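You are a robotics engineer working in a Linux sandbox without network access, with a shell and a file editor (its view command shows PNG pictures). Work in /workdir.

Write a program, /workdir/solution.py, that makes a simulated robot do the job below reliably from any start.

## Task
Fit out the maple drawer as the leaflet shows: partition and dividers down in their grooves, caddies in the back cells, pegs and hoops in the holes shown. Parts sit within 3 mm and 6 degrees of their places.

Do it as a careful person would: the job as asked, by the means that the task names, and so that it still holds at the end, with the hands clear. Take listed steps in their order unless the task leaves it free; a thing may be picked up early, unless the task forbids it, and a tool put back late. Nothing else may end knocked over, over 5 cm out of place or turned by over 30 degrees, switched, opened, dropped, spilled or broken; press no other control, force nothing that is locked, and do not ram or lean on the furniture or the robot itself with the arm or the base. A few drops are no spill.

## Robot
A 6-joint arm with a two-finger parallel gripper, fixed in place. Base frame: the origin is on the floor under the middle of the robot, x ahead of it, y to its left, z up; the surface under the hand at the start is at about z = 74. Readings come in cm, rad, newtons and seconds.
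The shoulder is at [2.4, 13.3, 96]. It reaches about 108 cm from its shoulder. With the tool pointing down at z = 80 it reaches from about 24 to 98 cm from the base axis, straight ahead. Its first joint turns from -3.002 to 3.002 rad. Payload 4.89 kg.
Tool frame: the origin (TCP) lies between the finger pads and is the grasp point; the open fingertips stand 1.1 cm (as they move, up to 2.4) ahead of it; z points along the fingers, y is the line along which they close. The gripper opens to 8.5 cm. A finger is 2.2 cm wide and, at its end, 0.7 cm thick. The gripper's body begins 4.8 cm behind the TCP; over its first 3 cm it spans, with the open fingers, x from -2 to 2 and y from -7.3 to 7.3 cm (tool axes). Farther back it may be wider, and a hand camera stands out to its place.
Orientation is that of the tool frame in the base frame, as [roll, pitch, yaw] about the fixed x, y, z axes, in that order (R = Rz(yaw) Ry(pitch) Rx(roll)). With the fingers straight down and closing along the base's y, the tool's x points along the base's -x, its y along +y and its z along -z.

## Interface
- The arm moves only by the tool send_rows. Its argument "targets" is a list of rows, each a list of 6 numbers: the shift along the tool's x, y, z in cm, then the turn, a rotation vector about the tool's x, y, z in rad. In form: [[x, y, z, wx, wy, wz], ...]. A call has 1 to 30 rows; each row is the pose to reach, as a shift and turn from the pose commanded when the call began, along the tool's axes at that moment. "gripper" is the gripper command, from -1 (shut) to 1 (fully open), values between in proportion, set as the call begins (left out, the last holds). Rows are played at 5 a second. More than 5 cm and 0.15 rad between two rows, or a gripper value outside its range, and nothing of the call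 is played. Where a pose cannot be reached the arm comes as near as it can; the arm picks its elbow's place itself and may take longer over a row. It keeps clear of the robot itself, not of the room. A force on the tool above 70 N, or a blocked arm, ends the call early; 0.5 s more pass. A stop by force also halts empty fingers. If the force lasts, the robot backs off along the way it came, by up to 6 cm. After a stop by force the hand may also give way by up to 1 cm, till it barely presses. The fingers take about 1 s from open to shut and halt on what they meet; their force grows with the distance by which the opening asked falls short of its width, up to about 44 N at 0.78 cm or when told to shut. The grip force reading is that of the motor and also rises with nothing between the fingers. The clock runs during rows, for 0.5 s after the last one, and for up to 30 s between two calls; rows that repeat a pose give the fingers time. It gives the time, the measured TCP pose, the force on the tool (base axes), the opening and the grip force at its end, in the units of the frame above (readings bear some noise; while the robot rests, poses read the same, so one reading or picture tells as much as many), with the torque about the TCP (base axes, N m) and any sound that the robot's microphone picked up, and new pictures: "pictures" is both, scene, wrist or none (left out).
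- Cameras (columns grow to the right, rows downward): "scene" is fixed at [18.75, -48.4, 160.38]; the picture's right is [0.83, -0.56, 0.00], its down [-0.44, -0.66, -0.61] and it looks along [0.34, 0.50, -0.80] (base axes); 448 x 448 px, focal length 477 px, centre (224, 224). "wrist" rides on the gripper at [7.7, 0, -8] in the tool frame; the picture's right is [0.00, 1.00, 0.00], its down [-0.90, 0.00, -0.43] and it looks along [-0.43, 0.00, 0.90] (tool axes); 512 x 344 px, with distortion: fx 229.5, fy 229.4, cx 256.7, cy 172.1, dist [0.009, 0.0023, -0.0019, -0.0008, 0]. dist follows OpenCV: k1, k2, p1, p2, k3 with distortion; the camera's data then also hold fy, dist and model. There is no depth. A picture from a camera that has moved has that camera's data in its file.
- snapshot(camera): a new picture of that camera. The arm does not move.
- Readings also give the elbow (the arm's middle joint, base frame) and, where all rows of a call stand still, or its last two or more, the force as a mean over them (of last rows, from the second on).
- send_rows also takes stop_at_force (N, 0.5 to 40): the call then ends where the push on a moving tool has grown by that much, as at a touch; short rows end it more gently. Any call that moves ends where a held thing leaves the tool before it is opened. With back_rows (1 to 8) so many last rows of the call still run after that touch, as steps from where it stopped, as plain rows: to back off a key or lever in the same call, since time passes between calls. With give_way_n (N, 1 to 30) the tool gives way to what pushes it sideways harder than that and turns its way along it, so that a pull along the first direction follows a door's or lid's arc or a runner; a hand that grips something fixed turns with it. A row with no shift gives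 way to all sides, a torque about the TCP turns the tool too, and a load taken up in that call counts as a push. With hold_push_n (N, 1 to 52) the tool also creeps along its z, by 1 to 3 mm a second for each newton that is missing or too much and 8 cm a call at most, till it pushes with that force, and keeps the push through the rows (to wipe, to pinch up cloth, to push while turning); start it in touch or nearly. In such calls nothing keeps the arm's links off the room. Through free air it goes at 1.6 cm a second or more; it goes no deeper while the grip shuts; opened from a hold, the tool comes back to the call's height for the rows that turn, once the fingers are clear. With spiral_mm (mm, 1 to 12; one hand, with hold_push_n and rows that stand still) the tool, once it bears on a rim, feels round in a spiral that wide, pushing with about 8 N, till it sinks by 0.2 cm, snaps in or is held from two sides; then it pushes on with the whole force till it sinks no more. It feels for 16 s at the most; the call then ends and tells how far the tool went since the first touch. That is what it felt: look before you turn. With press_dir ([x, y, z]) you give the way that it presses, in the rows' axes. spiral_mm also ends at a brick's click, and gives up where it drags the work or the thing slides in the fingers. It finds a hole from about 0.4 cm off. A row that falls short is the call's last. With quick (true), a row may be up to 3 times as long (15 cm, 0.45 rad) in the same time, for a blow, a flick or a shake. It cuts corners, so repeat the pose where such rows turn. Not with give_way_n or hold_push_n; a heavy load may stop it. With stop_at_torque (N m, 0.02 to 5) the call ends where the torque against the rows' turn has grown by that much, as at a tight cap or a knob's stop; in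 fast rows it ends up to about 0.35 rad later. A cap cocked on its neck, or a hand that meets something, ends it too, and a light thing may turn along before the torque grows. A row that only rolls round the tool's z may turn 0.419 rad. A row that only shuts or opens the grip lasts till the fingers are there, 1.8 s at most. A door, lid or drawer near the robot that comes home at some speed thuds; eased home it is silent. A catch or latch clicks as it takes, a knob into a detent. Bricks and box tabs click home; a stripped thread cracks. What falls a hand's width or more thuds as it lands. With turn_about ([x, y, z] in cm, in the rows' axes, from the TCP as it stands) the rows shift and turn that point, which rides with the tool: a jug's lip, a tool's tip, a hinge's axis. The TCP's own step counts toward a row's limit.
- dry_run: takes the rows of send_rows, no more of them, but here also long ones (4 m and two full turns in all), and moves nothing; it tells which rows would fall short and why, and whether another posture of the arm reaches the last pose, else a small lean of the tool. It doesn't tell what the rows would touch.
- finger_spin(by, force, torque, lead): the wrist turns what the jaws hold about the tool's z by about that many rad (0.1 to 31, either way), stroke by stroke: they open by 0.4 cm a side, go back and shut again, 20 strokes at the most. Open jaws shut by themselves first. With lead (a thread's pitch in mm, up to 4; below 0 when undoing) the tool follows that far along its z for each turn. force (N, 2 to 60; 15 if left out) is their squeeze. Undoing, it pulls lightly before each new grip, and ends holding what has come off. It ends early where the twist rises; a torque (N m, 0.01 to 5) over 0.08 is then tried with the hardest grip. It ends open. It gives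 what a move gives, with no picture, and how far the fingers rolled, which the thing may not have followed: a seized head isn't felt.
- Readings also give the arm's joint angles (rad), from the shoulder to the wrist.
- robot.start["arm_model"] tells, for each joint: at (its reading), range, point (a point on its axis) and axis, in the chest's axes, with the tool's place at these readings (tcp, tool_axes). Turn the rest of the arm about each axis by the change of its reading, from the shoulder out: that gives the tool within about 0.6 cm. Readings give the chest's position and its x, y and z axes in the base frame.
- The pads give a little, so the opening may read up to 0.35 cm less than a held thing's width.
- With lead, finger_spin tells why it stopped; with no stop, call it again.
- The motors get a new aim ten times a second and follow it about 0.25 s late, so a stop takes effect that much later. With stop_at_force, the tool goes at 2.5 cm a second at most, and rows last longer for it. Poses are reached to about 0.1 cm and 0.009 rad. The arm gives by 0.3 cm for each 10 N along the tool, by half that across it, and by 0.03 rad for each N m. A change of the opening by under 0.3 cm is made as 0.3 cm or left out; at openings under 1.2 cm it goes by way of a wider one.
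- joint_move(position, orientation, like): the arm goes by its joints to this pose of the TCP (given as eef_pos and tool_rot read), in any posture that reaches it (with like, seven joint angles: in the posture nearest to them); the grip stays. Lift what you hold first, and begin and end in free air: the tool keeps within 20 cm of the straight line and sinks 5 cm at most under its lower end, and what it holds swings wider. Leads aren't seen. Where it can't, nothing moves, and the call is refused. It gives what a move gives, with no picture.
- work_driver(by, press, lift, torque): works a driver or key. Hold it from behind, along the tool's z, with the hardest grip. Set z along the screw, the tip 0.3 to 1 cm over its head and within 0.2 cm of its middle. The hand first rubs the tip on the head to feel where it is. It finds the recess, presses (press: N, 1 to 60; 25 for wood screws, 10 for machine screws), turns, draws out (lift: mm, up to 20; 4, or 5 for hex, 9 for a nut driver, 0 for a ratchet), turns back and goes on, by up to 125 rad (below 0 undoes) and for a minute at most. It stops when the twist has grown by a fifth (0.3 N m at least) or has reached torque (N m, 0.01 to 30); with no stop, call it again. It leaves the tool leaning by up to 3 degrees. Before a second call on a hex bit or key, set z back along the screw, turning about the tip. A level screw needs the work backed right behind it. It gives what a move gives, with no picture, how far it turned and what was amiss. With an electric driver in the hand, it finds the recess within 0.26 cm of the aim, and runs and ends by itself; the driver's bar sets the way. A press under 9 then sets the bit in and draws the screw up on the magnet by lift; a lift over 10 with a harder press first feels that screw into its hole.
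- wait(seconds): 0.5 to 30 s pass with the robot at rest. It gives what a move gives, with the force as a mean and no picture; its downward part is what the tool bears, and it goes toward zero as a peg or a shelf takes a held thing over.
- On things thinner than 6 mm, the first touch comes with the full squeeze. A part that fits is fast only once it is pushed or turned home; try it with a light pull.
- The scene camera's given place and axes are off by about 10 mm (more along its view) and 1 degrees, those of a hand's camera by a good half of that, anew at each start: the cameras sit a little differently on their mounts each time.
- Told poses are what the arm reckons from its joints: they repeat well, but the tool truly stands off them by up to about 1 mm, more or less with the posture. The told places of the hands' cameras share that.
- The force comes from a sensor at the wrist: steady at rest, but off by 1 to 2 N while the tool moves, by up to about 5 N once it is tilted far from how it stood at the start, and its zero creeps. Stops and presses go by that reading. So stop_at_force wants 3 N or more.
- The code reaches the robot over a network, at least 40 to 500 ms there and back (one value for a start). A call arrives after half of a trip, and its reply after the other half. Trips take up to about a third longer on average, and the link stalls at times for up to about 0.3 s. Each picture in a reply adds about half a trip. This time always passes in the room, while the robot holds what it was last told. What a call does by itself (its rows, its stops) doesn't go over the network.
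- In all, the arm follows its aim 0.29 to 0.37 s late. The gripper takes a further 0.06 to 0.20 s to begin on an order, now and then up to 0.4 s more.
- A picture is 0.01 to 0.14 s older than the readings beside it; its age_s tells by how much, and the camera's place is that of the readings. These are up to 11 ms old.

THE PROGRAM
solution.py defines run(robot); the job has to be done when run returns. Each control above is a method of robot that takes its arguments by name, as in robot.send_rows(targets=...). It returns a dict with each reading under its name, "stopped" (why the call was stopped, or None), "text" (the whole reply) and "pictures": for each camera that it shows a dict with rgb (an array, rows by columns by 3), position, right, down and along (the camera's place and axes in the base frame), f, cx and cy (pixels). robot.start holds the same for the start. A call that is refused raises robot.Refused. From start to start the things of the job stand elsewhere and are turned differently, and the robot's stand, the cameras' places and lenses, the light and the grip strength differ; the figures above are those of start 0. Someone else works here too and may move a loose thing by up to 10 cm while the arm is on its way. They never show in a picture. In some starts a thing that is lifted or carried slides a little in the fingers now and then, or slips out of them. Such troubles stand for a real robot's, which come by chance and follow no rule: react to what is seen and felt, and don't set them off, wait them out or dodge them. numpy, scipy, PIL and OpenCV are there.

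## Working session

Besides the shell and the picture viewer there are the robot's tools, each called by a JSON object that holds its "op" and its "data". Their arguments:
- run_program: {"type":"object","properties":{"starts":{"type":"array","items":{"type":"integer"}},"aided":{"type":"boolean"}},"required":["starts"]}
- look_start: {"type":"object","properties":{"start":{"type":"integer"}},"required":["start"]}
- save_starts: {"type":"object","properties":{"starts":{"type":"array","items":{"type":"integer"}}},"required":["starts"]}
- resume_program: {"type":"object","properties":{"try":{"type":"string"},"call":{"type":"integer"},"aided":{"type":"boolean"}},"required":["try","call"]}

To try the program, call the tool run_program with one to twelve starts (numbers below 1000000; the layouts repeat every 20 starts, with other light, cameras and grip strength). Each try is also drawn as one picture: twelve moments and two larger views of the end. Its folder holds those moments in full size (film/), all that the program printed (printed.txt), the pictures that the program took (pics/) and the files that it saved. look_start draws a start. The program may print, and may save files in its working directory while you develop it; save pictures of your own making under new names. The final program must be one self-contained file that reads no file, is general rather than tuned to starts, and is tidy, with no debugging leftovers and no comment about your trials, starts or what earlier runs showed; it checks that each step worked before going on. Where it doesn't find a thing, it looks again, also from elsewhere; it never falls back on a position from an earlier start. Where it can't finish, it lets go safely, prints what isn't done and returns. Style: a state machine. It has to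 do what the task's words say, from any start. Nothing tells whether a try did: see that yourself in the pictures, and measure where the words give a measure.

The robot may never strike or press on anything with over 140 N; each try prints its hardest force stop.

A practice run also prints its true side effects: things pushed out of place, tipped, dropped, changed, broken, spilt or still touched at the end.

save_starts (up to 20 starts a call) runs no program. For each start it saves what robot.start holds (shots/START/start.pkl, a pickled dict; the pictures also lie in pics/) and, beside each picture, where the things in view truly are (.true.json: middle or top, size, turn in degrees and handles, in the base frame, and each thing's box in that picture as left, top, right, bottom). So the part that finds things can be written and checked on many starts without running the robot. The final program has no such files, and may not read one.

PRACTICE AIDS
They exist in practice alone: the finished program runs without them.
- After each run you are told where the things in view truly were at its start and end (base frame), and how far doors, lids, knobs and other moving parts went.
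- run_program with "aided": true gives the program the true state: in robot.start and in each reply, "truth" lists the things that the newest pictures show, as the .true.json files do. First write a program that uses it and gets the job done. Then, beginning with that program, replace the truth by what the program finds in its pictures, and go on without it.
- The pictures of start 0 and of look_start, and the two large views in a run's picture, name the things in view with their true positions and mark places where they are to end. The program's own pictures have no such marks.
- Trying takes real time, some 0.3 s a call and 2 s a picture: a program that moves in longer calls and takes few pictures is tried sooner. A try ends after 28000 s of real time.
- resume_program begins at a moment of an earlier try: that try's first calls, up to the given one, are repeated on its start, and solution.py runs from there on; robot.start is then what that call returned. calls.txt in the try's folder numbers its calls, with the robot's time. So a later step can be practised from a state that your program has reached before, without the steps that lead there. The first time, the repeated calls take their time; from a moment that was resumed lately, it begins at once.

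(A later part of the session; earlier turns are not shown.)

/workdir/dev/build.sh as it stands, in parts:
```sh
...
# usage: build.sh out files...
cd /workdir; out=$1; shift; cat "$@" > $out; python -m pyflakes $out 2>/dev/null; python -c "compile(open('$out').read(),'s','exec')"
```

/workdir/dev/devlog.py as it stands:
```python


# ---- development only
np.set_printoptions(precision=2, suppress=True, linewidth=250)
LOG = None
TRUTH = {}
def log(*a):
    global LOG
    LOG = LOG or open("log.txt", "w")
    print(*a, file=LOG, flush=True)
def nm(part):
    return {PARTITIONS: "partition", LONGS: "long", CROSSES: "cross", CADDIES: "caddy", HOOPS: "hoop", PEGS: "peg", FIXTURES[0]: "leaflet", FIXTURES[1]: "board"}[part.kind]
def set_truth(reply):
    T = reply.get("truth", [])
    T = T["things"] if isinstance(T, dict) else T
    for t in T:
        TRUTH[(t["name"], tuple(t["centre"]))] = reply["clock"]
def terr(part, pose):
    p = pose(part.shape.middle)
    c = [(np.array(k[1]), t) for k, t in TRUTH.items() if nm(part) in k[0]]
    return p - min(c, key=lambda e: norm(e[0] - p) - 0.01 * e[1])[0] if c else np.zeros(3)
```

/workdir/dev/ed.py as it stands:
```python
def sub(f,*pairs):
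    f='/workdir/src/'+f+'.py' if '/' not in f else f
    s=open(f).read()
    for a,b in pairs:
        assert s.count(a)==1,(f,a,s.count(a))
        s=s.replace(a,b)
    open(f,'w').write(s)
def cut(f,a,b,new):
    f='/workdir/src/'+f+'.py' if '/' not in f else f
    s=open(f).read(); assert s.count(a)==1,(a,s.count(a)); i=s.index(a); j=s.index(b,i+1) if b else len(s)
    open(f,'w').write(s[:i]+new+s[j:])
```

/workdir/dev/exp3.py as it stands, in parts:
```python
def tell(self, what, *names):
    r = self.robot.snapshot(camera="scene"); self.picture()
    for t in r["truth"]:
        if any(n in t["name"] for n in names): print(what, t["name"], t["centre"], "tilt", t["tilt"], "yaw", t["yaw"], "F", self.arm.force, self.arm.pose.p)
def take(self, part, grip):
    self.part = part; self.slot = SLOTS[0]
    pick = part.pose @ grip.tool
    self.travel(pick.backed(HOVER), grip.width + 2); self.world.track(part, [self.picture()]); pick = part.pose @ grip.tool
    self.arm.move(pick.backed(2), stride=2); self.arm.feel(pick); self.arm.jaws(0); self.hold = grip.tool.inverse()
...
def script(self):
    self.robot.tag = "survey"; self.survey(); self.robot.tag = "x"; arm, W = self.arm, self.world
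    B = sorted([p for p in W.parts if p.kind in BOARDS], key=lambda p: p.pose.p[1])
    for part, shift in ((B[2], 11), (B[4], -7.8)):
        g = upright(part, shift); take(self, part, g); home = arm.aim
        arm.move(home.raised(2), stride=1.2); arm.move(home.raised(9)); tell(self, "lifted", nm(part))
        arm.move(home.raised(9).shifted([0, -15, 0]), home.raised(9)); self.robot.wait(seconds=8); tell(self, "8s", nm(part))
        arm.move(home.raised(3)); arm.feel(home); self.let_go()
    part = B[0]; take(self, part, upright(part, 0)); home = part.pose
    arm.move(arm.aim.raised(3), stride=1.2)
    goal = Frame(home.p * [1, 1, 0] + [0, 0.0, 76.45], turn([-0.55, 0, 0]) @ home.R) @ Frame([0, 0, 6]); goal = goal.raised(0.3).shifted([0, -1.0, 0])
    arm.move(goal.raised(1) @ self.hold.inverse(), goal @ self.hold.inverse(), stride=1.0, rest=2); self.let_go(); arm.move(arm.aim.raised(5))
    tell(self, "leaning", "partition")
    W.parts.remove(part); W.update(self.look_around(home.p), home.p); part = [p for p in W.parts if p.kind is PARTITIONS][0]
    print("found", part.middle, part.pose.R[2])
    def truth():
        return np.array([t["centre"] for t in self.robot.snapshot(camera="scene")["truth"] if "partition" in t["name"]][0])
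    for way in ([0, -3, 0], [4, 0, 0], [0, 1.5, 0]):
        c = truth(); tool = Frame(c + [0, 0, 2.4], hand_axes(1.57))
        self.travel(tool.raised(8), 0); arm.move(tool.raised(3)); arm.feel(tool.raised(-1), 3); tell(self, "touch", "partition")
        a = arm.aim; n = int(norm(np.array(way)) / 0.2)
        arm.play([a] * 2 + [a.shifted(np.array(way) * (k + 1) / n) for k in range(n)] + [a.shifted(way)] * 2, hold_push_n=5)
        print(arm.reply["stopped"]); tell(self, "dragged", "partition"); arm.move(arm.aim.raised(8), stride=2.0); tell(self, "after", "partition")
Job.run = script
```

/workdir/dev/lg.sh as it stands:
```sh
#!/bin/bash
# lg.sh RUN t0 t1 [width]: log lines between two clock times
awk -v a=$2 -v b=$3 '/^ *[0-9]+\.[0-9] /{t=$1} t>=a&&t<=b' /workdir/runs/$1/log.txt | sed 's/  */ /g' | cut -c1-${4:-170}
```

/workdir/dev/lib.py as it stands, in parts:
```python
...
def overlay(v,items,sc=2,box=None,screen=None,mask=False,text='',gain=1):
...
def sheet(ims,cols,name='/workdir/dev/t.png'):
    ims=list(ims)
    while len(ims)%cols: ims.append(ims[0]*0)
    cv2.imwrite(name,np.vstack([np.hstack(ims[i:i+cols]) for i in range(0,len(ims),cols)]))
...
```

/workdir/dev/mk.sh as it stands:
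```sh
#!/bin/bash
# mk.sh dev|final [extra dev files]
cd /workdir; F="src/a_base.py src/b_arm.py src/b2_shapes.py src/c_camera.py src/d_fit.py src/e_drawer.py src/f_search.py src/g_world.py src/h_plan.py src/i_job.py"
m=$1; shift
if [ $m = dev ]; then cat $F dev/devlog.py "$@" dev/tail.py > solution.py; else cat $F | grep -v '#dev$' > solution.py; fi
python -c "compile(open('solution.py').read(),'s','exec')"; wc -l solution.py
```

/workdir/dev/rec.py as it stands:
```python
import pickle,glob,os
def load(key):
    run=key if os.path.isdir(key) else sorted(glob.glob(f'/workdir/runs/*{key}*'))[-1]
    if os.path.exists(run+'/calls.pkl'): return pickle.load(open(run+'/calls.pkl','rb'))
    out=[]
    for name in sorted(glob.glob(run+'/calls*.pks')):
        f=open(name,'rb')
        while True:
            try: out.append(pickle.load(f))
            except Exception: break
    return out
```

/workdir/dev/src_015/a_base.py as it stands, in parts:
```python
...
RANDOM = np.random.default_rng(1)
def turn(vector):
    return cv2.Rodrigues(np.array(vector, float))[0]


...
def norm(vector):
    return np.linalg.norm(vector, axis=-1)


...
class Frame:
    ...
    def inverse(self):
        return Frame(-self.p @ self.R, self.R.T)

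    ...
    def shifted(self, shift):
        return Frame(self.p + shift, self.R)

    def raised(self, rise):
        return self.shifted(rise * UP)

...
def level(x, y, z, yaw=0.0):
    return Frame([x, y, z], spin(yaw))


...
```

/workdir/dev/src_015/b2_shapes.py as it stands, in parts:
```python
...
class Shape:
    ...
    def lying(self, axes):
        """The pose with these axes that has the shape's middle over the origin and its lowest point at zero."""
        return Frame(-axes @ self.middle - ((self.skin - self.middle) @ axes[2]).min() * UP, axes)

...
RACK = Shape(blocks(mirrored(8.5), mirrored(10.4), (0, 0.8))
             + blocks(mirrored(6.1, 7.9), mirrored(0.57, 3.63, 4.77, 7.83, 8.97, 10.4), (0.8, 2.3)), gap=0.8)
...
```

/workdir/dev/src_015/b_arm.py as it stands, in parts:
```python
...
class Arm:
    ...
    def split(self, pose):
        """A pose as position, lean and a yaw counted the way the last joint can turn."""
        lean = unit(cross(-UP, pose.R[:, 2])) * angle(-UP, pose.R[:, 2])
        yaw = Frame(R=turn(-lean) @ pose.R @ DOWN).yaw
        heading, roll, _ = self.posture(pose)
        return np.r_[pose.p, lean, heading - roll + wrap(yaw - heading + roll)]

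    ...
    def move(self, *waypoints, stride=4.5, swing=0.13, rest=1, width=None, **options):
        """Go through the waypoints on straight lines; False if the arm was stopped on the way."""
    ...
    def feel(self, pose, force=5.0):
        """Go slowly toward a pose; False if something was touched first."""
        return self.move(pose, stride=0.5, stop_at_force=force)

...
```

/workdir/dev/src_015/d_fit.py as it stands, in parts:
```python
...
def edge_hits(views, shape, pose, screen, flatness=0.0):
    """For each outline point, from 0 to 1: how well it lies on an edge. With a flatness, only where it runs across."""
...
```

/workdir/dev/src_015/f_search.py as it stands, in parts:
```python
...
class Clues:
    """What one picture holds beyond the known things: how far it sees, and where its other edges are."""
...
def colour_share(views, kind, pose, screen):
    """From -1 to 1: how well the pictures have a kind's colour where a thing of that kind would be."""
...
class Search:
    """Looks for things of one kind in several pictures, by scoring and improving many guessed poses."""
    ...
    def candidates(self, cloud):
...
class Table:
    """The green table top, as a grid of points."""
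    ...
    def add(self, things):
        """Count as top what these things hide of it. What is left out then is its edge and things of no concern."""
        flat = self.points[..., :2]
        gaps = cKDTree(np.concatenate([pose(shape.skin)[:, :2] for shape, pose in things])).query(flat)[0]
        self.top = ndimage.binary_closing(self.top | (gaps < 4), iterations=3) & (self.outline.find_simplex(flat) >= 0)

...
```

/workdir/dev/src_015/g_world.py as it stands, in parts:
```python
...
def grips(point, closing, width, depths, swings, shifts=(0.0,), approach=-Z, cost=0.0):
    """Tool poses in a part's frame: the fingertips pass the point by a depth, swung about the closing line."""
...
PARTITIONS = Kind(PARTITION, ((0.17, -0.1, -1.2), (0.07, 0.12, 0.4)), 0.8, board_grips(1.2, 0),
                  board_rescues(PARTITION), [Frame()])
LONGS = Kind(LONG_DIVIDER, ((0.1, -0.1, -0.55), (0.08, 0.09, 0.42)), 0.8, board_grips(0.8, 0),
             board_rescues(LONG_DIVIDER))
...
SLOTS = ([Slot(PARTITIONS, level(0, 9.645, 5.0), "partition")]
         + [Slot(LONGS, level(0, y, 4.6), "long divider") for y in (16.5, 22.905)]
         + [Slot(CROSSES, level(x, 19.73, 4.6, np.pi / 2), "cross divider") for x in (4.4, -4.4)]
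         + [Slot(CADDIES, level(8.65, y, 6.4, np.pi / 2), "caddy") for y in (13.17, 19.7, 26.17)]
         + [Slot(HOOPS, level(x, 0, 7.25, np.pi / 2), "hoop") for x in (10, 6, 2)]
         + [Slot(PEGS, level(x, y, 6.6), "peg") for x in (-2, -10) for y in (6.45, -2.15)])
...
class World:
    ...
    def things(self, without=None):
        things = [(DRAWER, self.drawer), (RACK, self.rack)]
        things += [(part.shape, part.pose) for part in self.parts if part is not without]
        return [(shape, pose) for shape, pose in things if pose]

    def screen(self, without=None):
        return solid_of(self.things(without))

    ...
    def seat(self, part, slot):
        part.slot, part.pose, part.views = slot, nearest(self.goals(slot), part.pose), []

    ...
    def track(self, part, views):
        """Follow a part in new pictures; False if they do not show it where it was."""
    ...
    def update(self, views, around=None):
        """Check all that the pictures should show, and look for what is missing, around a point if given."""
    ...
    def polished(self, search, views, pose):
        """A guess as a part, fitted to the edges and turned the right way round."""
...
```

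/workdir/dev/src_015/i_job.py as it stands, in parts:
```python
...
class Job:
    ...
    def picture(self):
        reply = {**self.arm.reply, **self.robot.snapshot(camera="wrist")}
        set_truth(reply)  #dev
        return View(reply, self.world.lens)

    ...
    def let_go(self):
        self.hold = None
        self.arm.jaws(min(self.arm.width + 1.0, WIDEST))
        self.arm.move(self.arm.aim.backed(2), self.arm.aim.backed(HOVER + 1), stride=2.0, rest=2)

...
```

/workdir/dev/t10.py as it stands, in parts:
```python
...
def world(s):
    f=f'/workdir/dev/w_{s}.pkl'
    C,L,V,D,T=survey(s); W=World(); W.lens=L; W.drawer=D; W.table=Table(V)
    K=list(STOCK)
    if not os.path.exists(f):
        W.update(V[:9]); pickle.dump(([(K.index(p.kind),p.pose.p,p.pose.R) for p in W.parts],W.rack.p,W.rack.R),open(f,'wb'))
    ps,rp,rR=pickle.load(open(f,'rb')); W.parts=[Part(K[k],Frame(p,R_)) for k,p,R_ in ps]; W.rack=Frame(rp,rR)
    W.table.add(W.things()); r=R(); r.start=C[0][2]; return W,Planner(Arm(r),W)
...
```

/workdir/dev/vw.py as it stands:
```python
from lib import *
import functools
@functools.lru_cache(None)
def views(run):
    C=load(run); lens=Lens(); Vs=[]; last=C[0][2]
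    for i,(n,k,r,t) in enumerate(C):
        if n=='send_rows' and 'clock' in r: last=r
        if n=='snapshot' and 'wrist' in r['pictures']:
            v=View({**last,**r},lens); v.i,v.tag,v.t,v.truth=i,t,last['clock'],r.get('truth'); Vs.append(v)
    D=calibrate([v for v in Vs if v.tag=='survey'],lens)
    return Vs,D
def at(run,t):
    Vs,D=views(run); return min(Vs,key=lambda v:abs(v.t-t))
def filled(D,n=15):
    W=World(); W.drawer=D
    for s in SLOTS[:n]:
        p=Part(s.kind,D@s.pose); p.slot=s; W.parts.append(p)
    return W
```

View /workdir/dev/t.png

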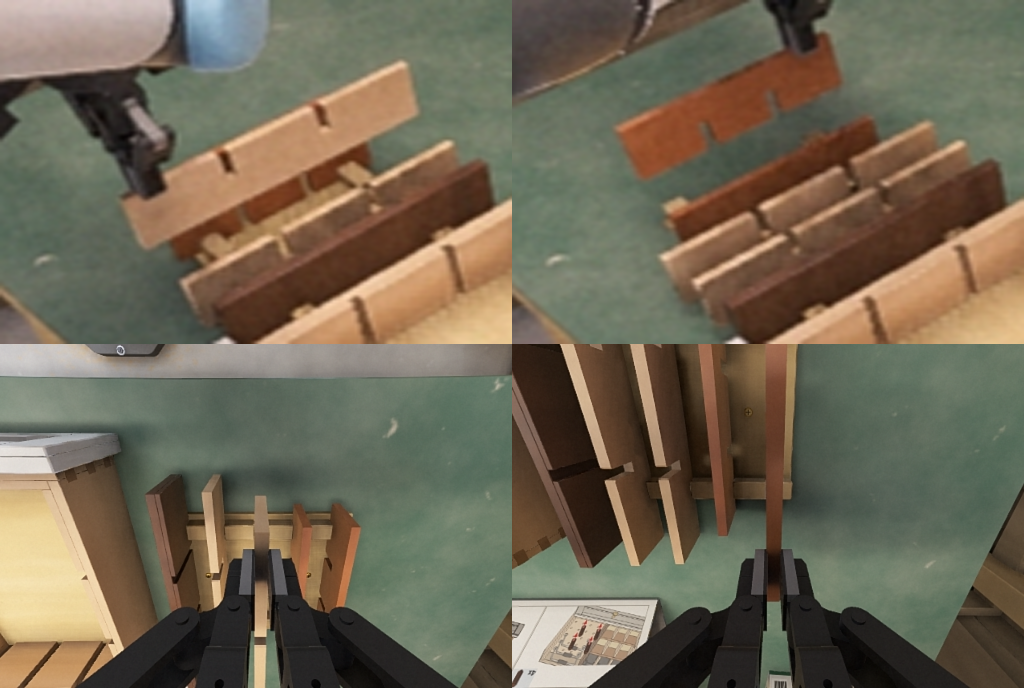

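```bash
cd /workdir; cat > dev/u14.py <<'E'
from lib import *
C=load('016_start3'); 
for i,(n,k,r,t) in enumerate(C):
    if t=='x' and i<62:
        if n=='snapshot': print(i,'snap',k['camera'],[(x['centre'],x['foot_top_z']) for x in r['truth'] if 'long' in x['name']][1:])
        else: print(i,n,len(k.get('targets',[])),k.get('gripper'),r['clock'],r['eef_pos'],r['width'],r['gripper_force'],r['wrist_force'],r['wrist_torque'],(r['stopped'] or '')[:40])
E
python dev/u14.py | head -16
```

```text
23 send_rows 19 -0.3541353383458647 80.7 [46.53, 44.52, 86.91] 2.72 0.0 [0.0, -0.3, 0.1] [0.05, -0.01, 0.0] 
24 snap wrist [([57.5, 44.5, 77.6], [74.8, 80.4])]
25 send_rows 4 None 82.8 [46.47, 44.59, 82.4] 2.72 0.0 [-0.1, -0.2, 0.0] [0.03, -0.03, 0.01] 
26 send_rows 6 None 84.9 [46.45, 44.59, 80.36] 2.72 0.0 [-0.1, 0.1, 0.1] [0.0, -0.03, 0.01] 
27 send_rows 3 -1.0 87.0 [46.45, 44.59, 80.37] 0.8 39.9 [-0.3, 0.2, -0.2] [-0.02, -0.01, 0.03] 
28 send_rows 3 None 88.4 [46.46, 44.57, 82.38] 0.8 39.3 [-0.6, 0.3, -1.0] [-0.05, -0.06, -0.01] 
29 send_rows 3 None 89.9 [46.42, 44.56, 89.38] 0.8 39.9 [-0.3, -0.2, -1.3] [0.04, 0.02, 0.0] 
30 snap scene [([57.2, 44.5, 84.6], [81.7, 87.4])]
31 snap wrist [([57.2, 44.5, 84.5], [81.7, 87.4])]
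32 send_rows 9 None 93.2 [46.43, 44.59, 89.36] 0.8 39.5 [-0.3, -0.3, -0.5] [0.05, 0.02, 0.0] 
33 wait 0 None 101.9 [46.44, 44.57, 89.36] 0.8 39.3 [-0.5, -0.4, -0.6] [0.07, -0.01, 0.0] 
34 snap scene [([57.3, 44.5, 84.5], [81.7, 87.4])]
35 snap wrist [([57.3, 44.5, 84.5], [81.7, 87.4])]
36 send_rows 3 None 104.0 [46.43, 44.54, 83.41] 0.8 40.5 [-0.2, -0.1, -0.3] [0.01, 0.04, 0.0] 
37 send_rows 7 None 105.8 [46.51, 44.59, 82.36] 0.8 39.2 [0.8, 0.2, 1.3] [0.03, -0.02, 0.01] stopped in row 5: the force on the tool 
38 send_rows 3 -0.5796992481203007 107.4 [46.5, 44.59, 82.36] 1.81 0.1 [-0.1, 0.0, 0.1] [0.0, -0.02, 0.01] 
```

```bash
cd /workdir; python - <<'E'
import sys; sys.path[:0]=['dev']
from ed import *
f='/workdir/dev/exp3.py'
sub(f,('''    for t in r["truth"]:
        if any(n in t["name"] for n in names): print(what, t["name"], t["centre"], "tilt", t["tilt"], "yaw", t["yaw"], "F", self.arm.force, self.arm.pose.p)''',
'''    t = min([t for t in r["truth"] if names[0] in t["name"]], key=lambda t: norm(t["centre"] - self.arm.pose.p))
    print(what, t["name"][:5], t["centre"], t["foot_top_z"], "tilt", t["tilt"], "yaw", t["yaw"], "F", self.arm.force, self.arm.pose.p)'''),
('tell(self, "lifted", nm(part))','pass'),
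('    part = B[0]; take','''    part = B[4]; home = part.pose
    g = min(grips([0, 0, -1.0], Y, 0.8, (1.4,), (0.7,), (0,))[:4], key=lambda g: norm((home @ g.tool).R[:, 2] - [-0.64, 0, -0.76]) + (home @ g.tool).R[0, 0])
    self.world.track(part, [self.picture()]); take(self, part, g); arm.move(arm.aim.raised(2), stride=1.2); arm.move(arm.aim.raised(12)); tell(self, "up", "cross")
    stand = level(home.p[0] + 5.6, home.p[1], 74.8) @ part.shape.lying(turn([0, -np.pi / 2, 0]) @ home.R) @ self.hold.inverse()
    arm.move(stand.raised(7), stand.raised(3), rest=2); tell(self, "over", "cross"); arm.feel(stand.raised(-1), 4); tell(self, "down", "cross"); self.let_go(); tell(self, "stands", "cross")
    self.robot.wait(seconds=10); tell(self, "10 s", "cross"); part.pose = stand @ g.tool.inverse()
    part = B[0]; take'''),
('arm.move(arm.aim.raised(3), stride=1.2)\n','arm.move(arm.aim.raised(3), stride=1.2); tell(self, "up", "partition")\n'),
('goal.raised(0.3).shifted([0, -1.0, 0])','goal.raised(0.3).shifted([0, -1.4, 0])'),
('; tell(self, "touch", "partition")',''),('; tell(self, "after", "partition")',''),('print(arm.reply["stopped"]); ',''))
E
dev/mk.sh dev dev/exp3.py
```

```text
1868 solution.py
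```

{"op": "run_program", "data": {"starts": [2], "aided": true}}

```text
start 2: the program ran to its end; ended at 243 s after 119 calls; force stops 0; side effects: none; picture: runs/017_start2/film.png
truly, at the start (base frame, cm): maple drawer box middle [60.3, 9.6, 78.3], turned -90.0 degrees; grooved partition middle [62.5, 36.1, 77.8], turned 0.0 degrees; long divider middle [62.5, 40.3, 77.6], turned 0.0 degrees; cross divider middle [62.5, 48.7, 77.6], turned 0.0 degrees; long divider middle [62.5, 44.5, 77.6], turned 0.0 degrees; cross divider middle [62.5, 52.9, 77.6], turned 0.0 degrees; plate peg middle [42.7, -15.8, 77.7], turned 75.0 degrees; plate peg middle [46.9, -29.3, 77.7], turned -120.0 degrees; plate peg middle [76.2, -39.3, 77.7], turned -167.0 degrees; plate peg middle [87.6, -21.6, 77.7], turned -166.0 degrees; lid hoop middle [66.0, -24.0, 79.1], turned -90.0 degrees; lid hoop middle [71.0, -24.0, 79.1], turned -90.0 degrees; lid hoop middle [76.0, -24.0, 79.1], turned -90.0 degrees; lift-out caddy middle [51.1, -18.1, 77.7], turned 68.0 degrees; lift-out caddy middle [65.8, -42.2, 77.7], turned -3.0 degrees; lift-out caddy middle [51.1, -40.8, 77.7], turned -3.0 degrees
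truly, at the end (base frame, cm): maple drawer box middle [60.3, 9.5, 78.3], turned -90.0 degrees; grooved partition middle [63.2, 32.7, 76.2], turned 0.0 degrees; long divider middle [62.5, 40.6, 77.6], turned 0.0 degrees; cross divider middle [62.5, 48.7, 77.6], turned 0.0 degrees; long divider middle [62.4, 44.5, 77.6], turned 0.0 degrees; cross divider middle [62.9, 52.7, 77.6], turned 0.0 degrees; plate peg middle [42.7, -15.8, 77.7], turned 75.0 degrees; plate peg middle [46.9, -29.3, 77.7], turned -120.0 degrees; plate peg middle [76.2, -39.3, 77.7], turned -167.0 degrees; plate peg middle [87.6, -21.6, 77.7], turned -166.0 degrees; lid hoop middle [66.0, -24.0, 79.1], turned -90.0 degrees; lid hoop middle [71.0, -24.0, 79.1], turned -90.0 degrees; lid hoop middle [76.0, -24.0, 79.1], turned -90.0 degrees; lift-out caddy middle [51.1, -18.1, 77.7], turned 68.0 degrees; lift-out caddy middle [65.8, -42.2, 77.7], turned -3.0 degrees; lift-out caddy middle [51.1, -40.8, 77.7], turned -3.0 degrees
8s long  [62.5, 44.5, 86.6] [83.8, 89.5] tilt 0 yaw 0.0 F [-0.1 -0.6 -0.9] [51.49 44.56 89.39]
8s cross [62.9, 52.9, 84.6] [81.8, 87.4] tilt 0 yaw 0.0 F [ 0.3 -0.8 -0.6] [70.2  52.94 89.4 ]
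up cross [62.9, 52.7, 77.6] [74.8, 80.4] tilt 8 yaw 0.0 F [-0.4  0.5 -0.4] [63.97 51.3  84.83]
over cross [62.9, 52.7, 77.6] [74.8, 80.4] tilt 8 yaw 0.0 F [ 0.33 -0.78  0.49] [65.49 52.9  88.19]
down cross [62.9, 52.7, 77.6] [74.8, 80.4] tilt 8 yaw 0.0 F [ 0.1 -0.7  0.6] [65.49 52.89 84.22]
stands cross [62.9, 52.7, 77.6] [74.8, 80.4] tilt 8 yaw 0.0 F [ 0.75 -0.86 -0.33] [59.79 52.94 89.12]
10 s cross [62.9, 52.7, 77.6] [74.8, 80.4] tilt 8 yaw 0.0 F [ 0.75 -0.86 -0.33] [59.79 52.94 89.12]
up groov [62.5, 36.1, 80.8] [77.8, 83.8] tilt 0 yaw 0.0 F [-0.3 -0.6 -1.5] [62.48 36.07 83.74]
leaning groov [62.5, 36.7, 77.0] [76.4, 77.6] tilt 90 yaw 0.0 F [-0.2 -0.1 -0.2] [62.49 41.71 93.26]
found [62.59 36.67 76.81] [-0.   -1.   -0.05]
dragged groov [62.6, 33.8, 77.0] [76.4, 77.6] tilt 90 yaw 0.0 F [-0.24  1.65  5.09] [62.55 33.74 79.99]
dragged groov [63.1, 32.7, 76.2] [73.9, 78.4] tilt 54 yaw 0.0 F [-3.08 -2.33  4.94] [66.55 32.79 80.2 ]
dragged groov [63.2, 33.1, 77.0] [76.4, 77.6] tilt 90 yaw 0.0 F [-1.11 -2.04  4.03] [63.18 34.27 79.99]
```

```bash
cd /workdir; cat dev/sv.py; cat > dev/t14.py <<'E'
from vw import *
import lib
run='015_start83'; Vs,D=views(run); S=[v for v in Vs if v.tag=='survey']
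W=World(); W.lens=S[0].lens; W.drawer=D; W.table=Table(S); lib.LOG=open('/dev/null','w'); W.update(S[:9]); W.table.add(W.things())
p=[p for p in W.parts if p.kind is PARTITIONS][0]; W.seat(p,SLOTS[0])
W.parts.remove(min([p for p in W.parts if p.kind is LONGS],key=lambda p:p.pose.p[1]))
V=[v for v in Vs if 115<v.t<130]; lib.LOG=sys.stdout
cloud=RANDOM.uniform((39,10,74.3),(75,46,84),(100000,3))
s=Search([Clues(v,W.things()) for v in V],LONGS,True)
F=list(filter(None,(W.polished(s,V,q) for q in s.candidates(cloud))))
for f in F: print(f.middle,f.pose.R[2],[('%.2f'%edge_hits([v],f.shape,f.pose,W.screen()).mean(),len(edge_hits([v],f.shape,f.pose,W.screen()))) for v in V],colour_share(V,LONGS,f.pose,W.screen()))
f=F[0]
sheet([overlay(V[0],[(f.shape,f.pose),(RACK,W.rack)],sc=3,box=(130,0,250,120),screen=W.screen()),overlay(V[1],[(f.shape,f.pose),(RACK,W.rack)],sc=3,box=(260,40,250,120),screen=W.screen()),
 overlay(V[0],[],sc=3,box=(130,0,250,120)),overlay(V[1],[(RACK,W.rack)],sc=3,box=(260,120,250,120),screen=W.screen())],2)
E
python dev/t14.py 2>&1 | grep -v -i -E "warn|ret = |return _"
```

```text
from lib import *
import pickle
def survey(s):
    C=load(f'start{s}'); L=Lens(); V=[View(c[2],L) for c in C if c[3] in('survey','calib') and c[2].get('pictures')]
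    f=f'/workdir/dev/cal_s{s}.pkl'
    if not os.path.exists(f):
        D=calibrate(V,L); pickle.dump((L.mount,L.maple,D.p,D.R),open(f,'wb'))
    L.mount,L.maple,p,R=pickle.load(open(f,'rb')); D=Frame(p,R)
    T={}
    for c in C:
        for t in c[2].get('truth',[]): T[(t['name'],tuple(t['centre']))]=t
    return C,L,V,D,list(T.values())
def fixtures(T,D):
    P=np.array([t for t in T if 'partition' in t['name']][0]['centre'])
    F=[('drawer',DRAWER,D),('rack',RACK,level(P[0],P[1]+8.4,74)),('board',HOOP_BOARD,level(P[0]+5.75,P[1]-60.1,74))]
    for t in T:
        if 'leaflet' in t['name']: F.append(('leaflet',LEAFLET,level(*t['centre'][:2],74,np.radians(t['yaw']+90))@level(-7.6,0,0)))
        elif tshape(t): F.append((t['name'],tshape(t),tpose(t)))
    return F
[57.22 32.22 76.79] [ 0.01 -0.52  0.85] [('0.52', 261), ('0.39', 204), ('1.00', 16)] 0.9508375
[43.46 18.78 79.08] [ 0.08 -0.35  0.94] [('0.43', 158), ('0.14', 126), ('0.59', 138)] 0.39438036
```

View /workdir/dev/t.png

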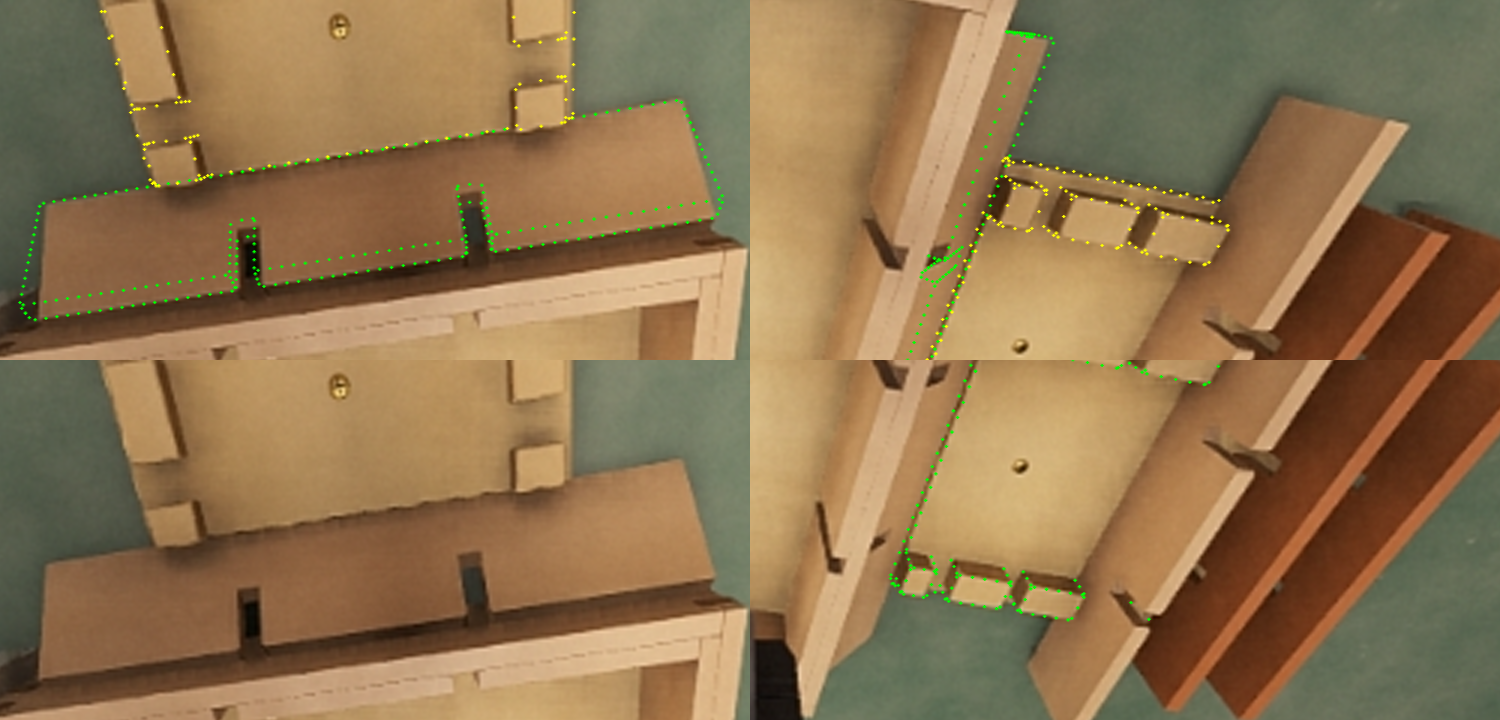

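```bash
cd /workdir; dev/lg.sh 015_start84 478 500 150 | grep -v -E "drawer edges|^ or |track (leaflet|board)" | head -24;echo;  dev/lg.sh 015_start76 700 900 150 | grep -E "plan cost|closed|LOSE|find peg|chose|at pick|aside" | head -40
```

```text
 479.4 choose peg [74.39 -3.66 98.98] w 2.93
 chose direct [0. 0. 0. 0. 0. 7.08] [67.29 -6.97 77.24] [-1. -0. 0.01] False
 chose detour [0. 0. 0. 1. 0. 7.08] [67.29 -6.97 77.24] [-1. -0. 0.01] True
 479.4 approach peg [74.39 -3.66 98.98] w 2.93
 plan cost 3.06 grip [-1.9 0. -3.5] lean 0.01 open 3.9699999999999998 roll -0.28
 track peg sup 0.75 n 91 step [-0.01 -0. 0.01] 0.007 err [0. 0. 0.]

 chose direct [0. 0. 0. 0. 0. 5.87] [49.75 -7.85 77.21] [-1. -0. 0.01] False
 chose detour [0. 0. 0. 1. 0. 5.87] [49.75 -7.85 77.21] [-1. -0. 0.01] True
 plan cost 3.14 grip [-1.9 0. -3.5] lean 0.01 open 3.9699999999999998 roll -0.07
 at pick [-0.01 0.02 0.01 -1.53 0.67 -3.69] 
 closed 1.96 step [-0. 0.03 -0.01 -0. -0. -0.01]
 759.6 set_aside peg [ 50.71 -49.77 86.97] w 1.96
 aside -0.03 [-1. -0. 0.01] [0.1 1.4 1.3] stopped in row 7: the force on the tool changed by
 chose direct [ 1. 0. 0. 0. 1. 43.9] [ 50.99 -50. 74.99] [-1. -0. 0.] True
 plan cost 7.71 grip [ 1.58 0. -0.47] lean 0.77 open 3.9699999999999998 roll -0.27
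 at pick [ 0.03 -0. 0.02 -1.07 -6.07 0.54] 
 closed 1.96 step [ 0.06 0.01 0.01 -0. -0.01 0. ]
 LOSE [ 48.48 -47.43 78.58] stopped in row 2: the held thing left the tool; the commanded pose is now the measured one None
 find peg False 0.72,0.87/0.0 0.73,0.73/0.0 0.38,0.82/0.0
 chose direct [ 1. 0. 0. 0. 1. 62.17] [ 67.24 -65.9 77.63] [0. 0. 1.] True
 plan cost 0.40 grip [0. 0. 0.25] lean 0.00 open 3.9699999999999998 roll 1.21
 LOSE [ 67.21 -65.89 88.28] None None
 find peg False 0.76,0.73/0.0 0.40,0.57/0.0
 chose direct [ 1. 0. 0. 0. 1. 43.74] [ 50.84 -49.84 74.99] [-1. -0. 0.] True
 plan cost 7.83 grip [-1.58 0. -0.47] lean 0.77 open 3.9699999999999998 roll -0.26
 at pick [ 0.16 0.01 0.04 2.45 -4.19 2.11] 
 closed 1.96 step [ 0.17 0.01 0.04 0. -0. 0. ]
 LOSE [ 48.31 -47.35 78.68] stopped in row 2: the held thing left the tool; the commanded pose is now the measured one None
 find peg False 0.74,0.67/0.0
 chose direct [ 1. 0. 0. 0. 1. 43.68] [ 50.93 -49.75 74.98] [-1. -0. 0.] True
 plan cost 8.19 grip [ 1.58 0. -0.47] lean 0.77 open 3.9699999999999998 roll -0.27
```

```bash
cd /workdir; sed -n 328,345p runs/015_start84/log.txt | sed 's/  */ /g' | grep -v "drawer edges" | cut -c1-200; sed -n 470,481p runs/015_start76/log.txt | sed 's/  */ /g' | cut -c1-140 | grep -E "track|closed"; sed -n 552,590p runs/015_start76/log.txt | sed 's/  */ /g' | grep -E "plan cost|closed|held|down|searched" | cut -c1-200
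```

```text
 433.9 align peg [71.57 -7.23 91.12] w 1.97
 held peg *0.71 [-0.04 -0.01 0. 0.02 -0.66 0. ] 0.72 [-0.07 -0.01 0.01 0.02 0.13 0. ] 0.72 [-0.11 -0.01 0.11 -0.03 0.22 -0. ] 0.72 [-0.13 -0.01 0.08 0.02 8.02 -0. ] err [0. 0. 0.]
 off [ 0.02 0.03 -5.91] [-0.39 6.02 -0.71]
 held peg *0.62 [ 0.05 -0.02 0.01 0.02 -0.28 0. ] 0.60 [ 0.1 -0.02 -0.01 -0.01 -0.63 -0. ] 0.61 [-0.06 -0.01 0.16 -0.03 0.44 -0. ] 0.62 [-0.12 -0.01 0.18 -0. 15.69 -0. ] err [0. 0. 0.]
 off [ 0.02 0.04 -0. ] [-0.37 6.3 -0.28]
 437.6 insert peg [71.59 -7.23 85.22] w 1.97
 down 0.84 [ 0.04 -0.02] [ 0.1 -0.5 0.2] [0.09, 0.03, -0.01] stopped in row 4: the force on the tool changed by
 searched -0.11 [0.23 0.05] [-0.92 0.25 7.65] [0.21, 0.22, 0.01] 
 down -0.11 [0.27 0.03] [ 0.5 -0.6 1. ] [0.13, 0.03, -0.01] stopped in row 2: the force on the tool changed by
 459.9 centre peg [71.83 -7.16 83.01] w 1.97
 459.9 release peg [71.83 -7.16 83.01] w 1.97
 sits peg sup 0.05 col -0.69 [-0.17 -0. -0.02]
 LOSE [71.9 -7.12 90.47] None None
 463.8 search peg [71.9 -7.12 90.47] w 2.93
 track peg sup 0.80 n 95 step [-0.14 0.12 -0.01] 0.003 err [0. 0. 0.]
 track peg sup 0.57 n 48 step [-0.02 0.03 -0.01] 0.001 err [0. 0. 0.]
 closed 1.96 step [ 0.06 0.01 0.01 -0. -0.01 0. ]
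 held peg *0.69 [-0.02 0.09 -0.02 0.01 -0.71 0.01] 0.61 [ 0.14 0.08 -0.14 0. -0.76 0. ] 0.63 [-0.46 0.06 0.5 0.01 -0.31 0.01] 0.68 [-0.02 0.08 0.01 0.03 -7.68 0.03] err [0. 0. 0.]
 held peg *0.69 [ 0.02 -0.01 0.01 -0.01 -0.31 -0.01] 0.63 [ 0.16 -0.01 -0.11 -0.01 -0.54 -0.01] 0.57 [-0.19 -0.01 0.22 -0.02 -0.34 -0.02] 0.66 [ -0.22 0. 0.23 -0. 424.37 -0. ] err [0. 0. 0.]
 down 0.07 [-0.03 -0.01] [-2.7 1.4 0.1] [-0.09, -0.26, 0.01] stopped in row 6: the force on the tool changed by
```

```bash
cd /workdir; cat > dev/s3.py <<'E'
import sys,glob,re,collections
T=collections.defaultdict(collections.Counter)
for b in sys.argv[1:]:
  for f in sorted(glob.glob(f'/workdir/runs/{b}*/log.txt')):
    kind=None; seq=[]
    for l in open(f):
        m=re.match(r' *[\d.]+ (\w+) (\w+)',l)
        if m and m[1] in('choose','search') or 'GIVE' in l:
            if seq:
                T[kind][len(seq)==1]+=1
                if len(seq)>1: print(f.split('/')[3][-3:],kind,' '.join(seq), 'LOST'*('search' in l))
            seq=[]
        if m and m[1]=='insert': kind=m[2]
        m=re.match(r' +(down|searched|on rim) (-?[\d.]+)',l)
        if m: seq.append(m[1][0]+m[2])
print({k:(v[True],v[False]) for k,v in T.items()})
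E
python dev/s3.py 013 014 015 | cut -c1-130
```

```text
t60 cross d2.41 s2.26 d-0.23 
t60 cross d2.57 s2.40 d-0.05 
t62 partition d6.20 s6.02 d5.10 s4.87 d4.71 s4.62 d4.57 s4.39 d4.27 s4.14 d4.01 d5.91 s5.65 d5.48 s5.23 d4.48 s4.33 d4.11 s3.95 d3
t63 hoop d0.86 s0.69 d-0.03 
t63 peg d0.89 s-0.31 d-0.31 
t64 cross d2.59 s2.46 d-0.15 
t64 hoop d0.83 s0.61 d-0.02 
t65 cross d0.36 s0.35 d0.35 
t66 cross d6.10 s5.98 d5.73 s5.54 d4.46 s4.45 d4.44 s4.41 d4.41 s4.41 d4.39 d5.54 s5.32 d3.94 s3.93 d3.93 s3.89 d3.88 s3.87 d3.87 
t67 long d4.99 s4.79 d4.14 s3.96 d3.47 s3.36 d2.79 s2.63 d2.51 s2.48 d2.47 s2.46 d2.45 d-0.18 
t69 cross d2.70 s2.53 d0.04 
t69 hoop d0.79 s0.57 d-0.08 
t69 peg d0.75 s0.60 d0.62 s-0.44 d-0.44 
t70 cross d2.71 s2.53 d-0.05 
t72 cross d2.47 s2.30 d-0.15 
t74 long d5.46 o-0.07 d-0.22 
t74 cross d5.67 o0.03 d-0.20 
t74 peg d0.85 s-0.31 d-0.31 
t74 peg d0.38 s0.18 d0.14 
t75 cross d2.58 s2.46 d-0.10 
t76 cross d5.80 o0.36 d2.43 s2.27 d-0.24 
t76 peg d0.87 s-0.19 d-0.19 
t76 peg d0.79 s-0.19 d-0.19 
t78 cross d3.02 s2.95 d0.85 
t79 long d6.27 o0.29 d-0.23 
t80 caddy d4.45 s4.43 d4.43 s4.41 d4.42 s4.38 d4.38 d4.43 s4.41 d4.40 s4.37 d4.39 s4.38 d4.38 d4.41 s4.38 d4.41 s4.40 d4.42 s4.38 
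t81 cross d5.99 o0.61 d-0.07 
t82 cross d2.57 s2.41 d-0.08 
t84 cross d2.73 s2.72 d2.72 s2.48 d-0.04 
t84 peg d0.84 s-0.11 d-0.11 LOST
t84 peg d0.61 s-0.41 d-0.42 
t85 hoop d0.90 s0.66 d-0.01 
t86 cross d2.73 s2.51 d-0.03 
t86 hoop d0.81 s0.58 d-0.04 
{'partition': (24, 1), 'long': (47, 3), 'cross': (30, 16), 'caddy': (60, 1), 'hoop': (49, 5), 'peg': (63, 8)}
```

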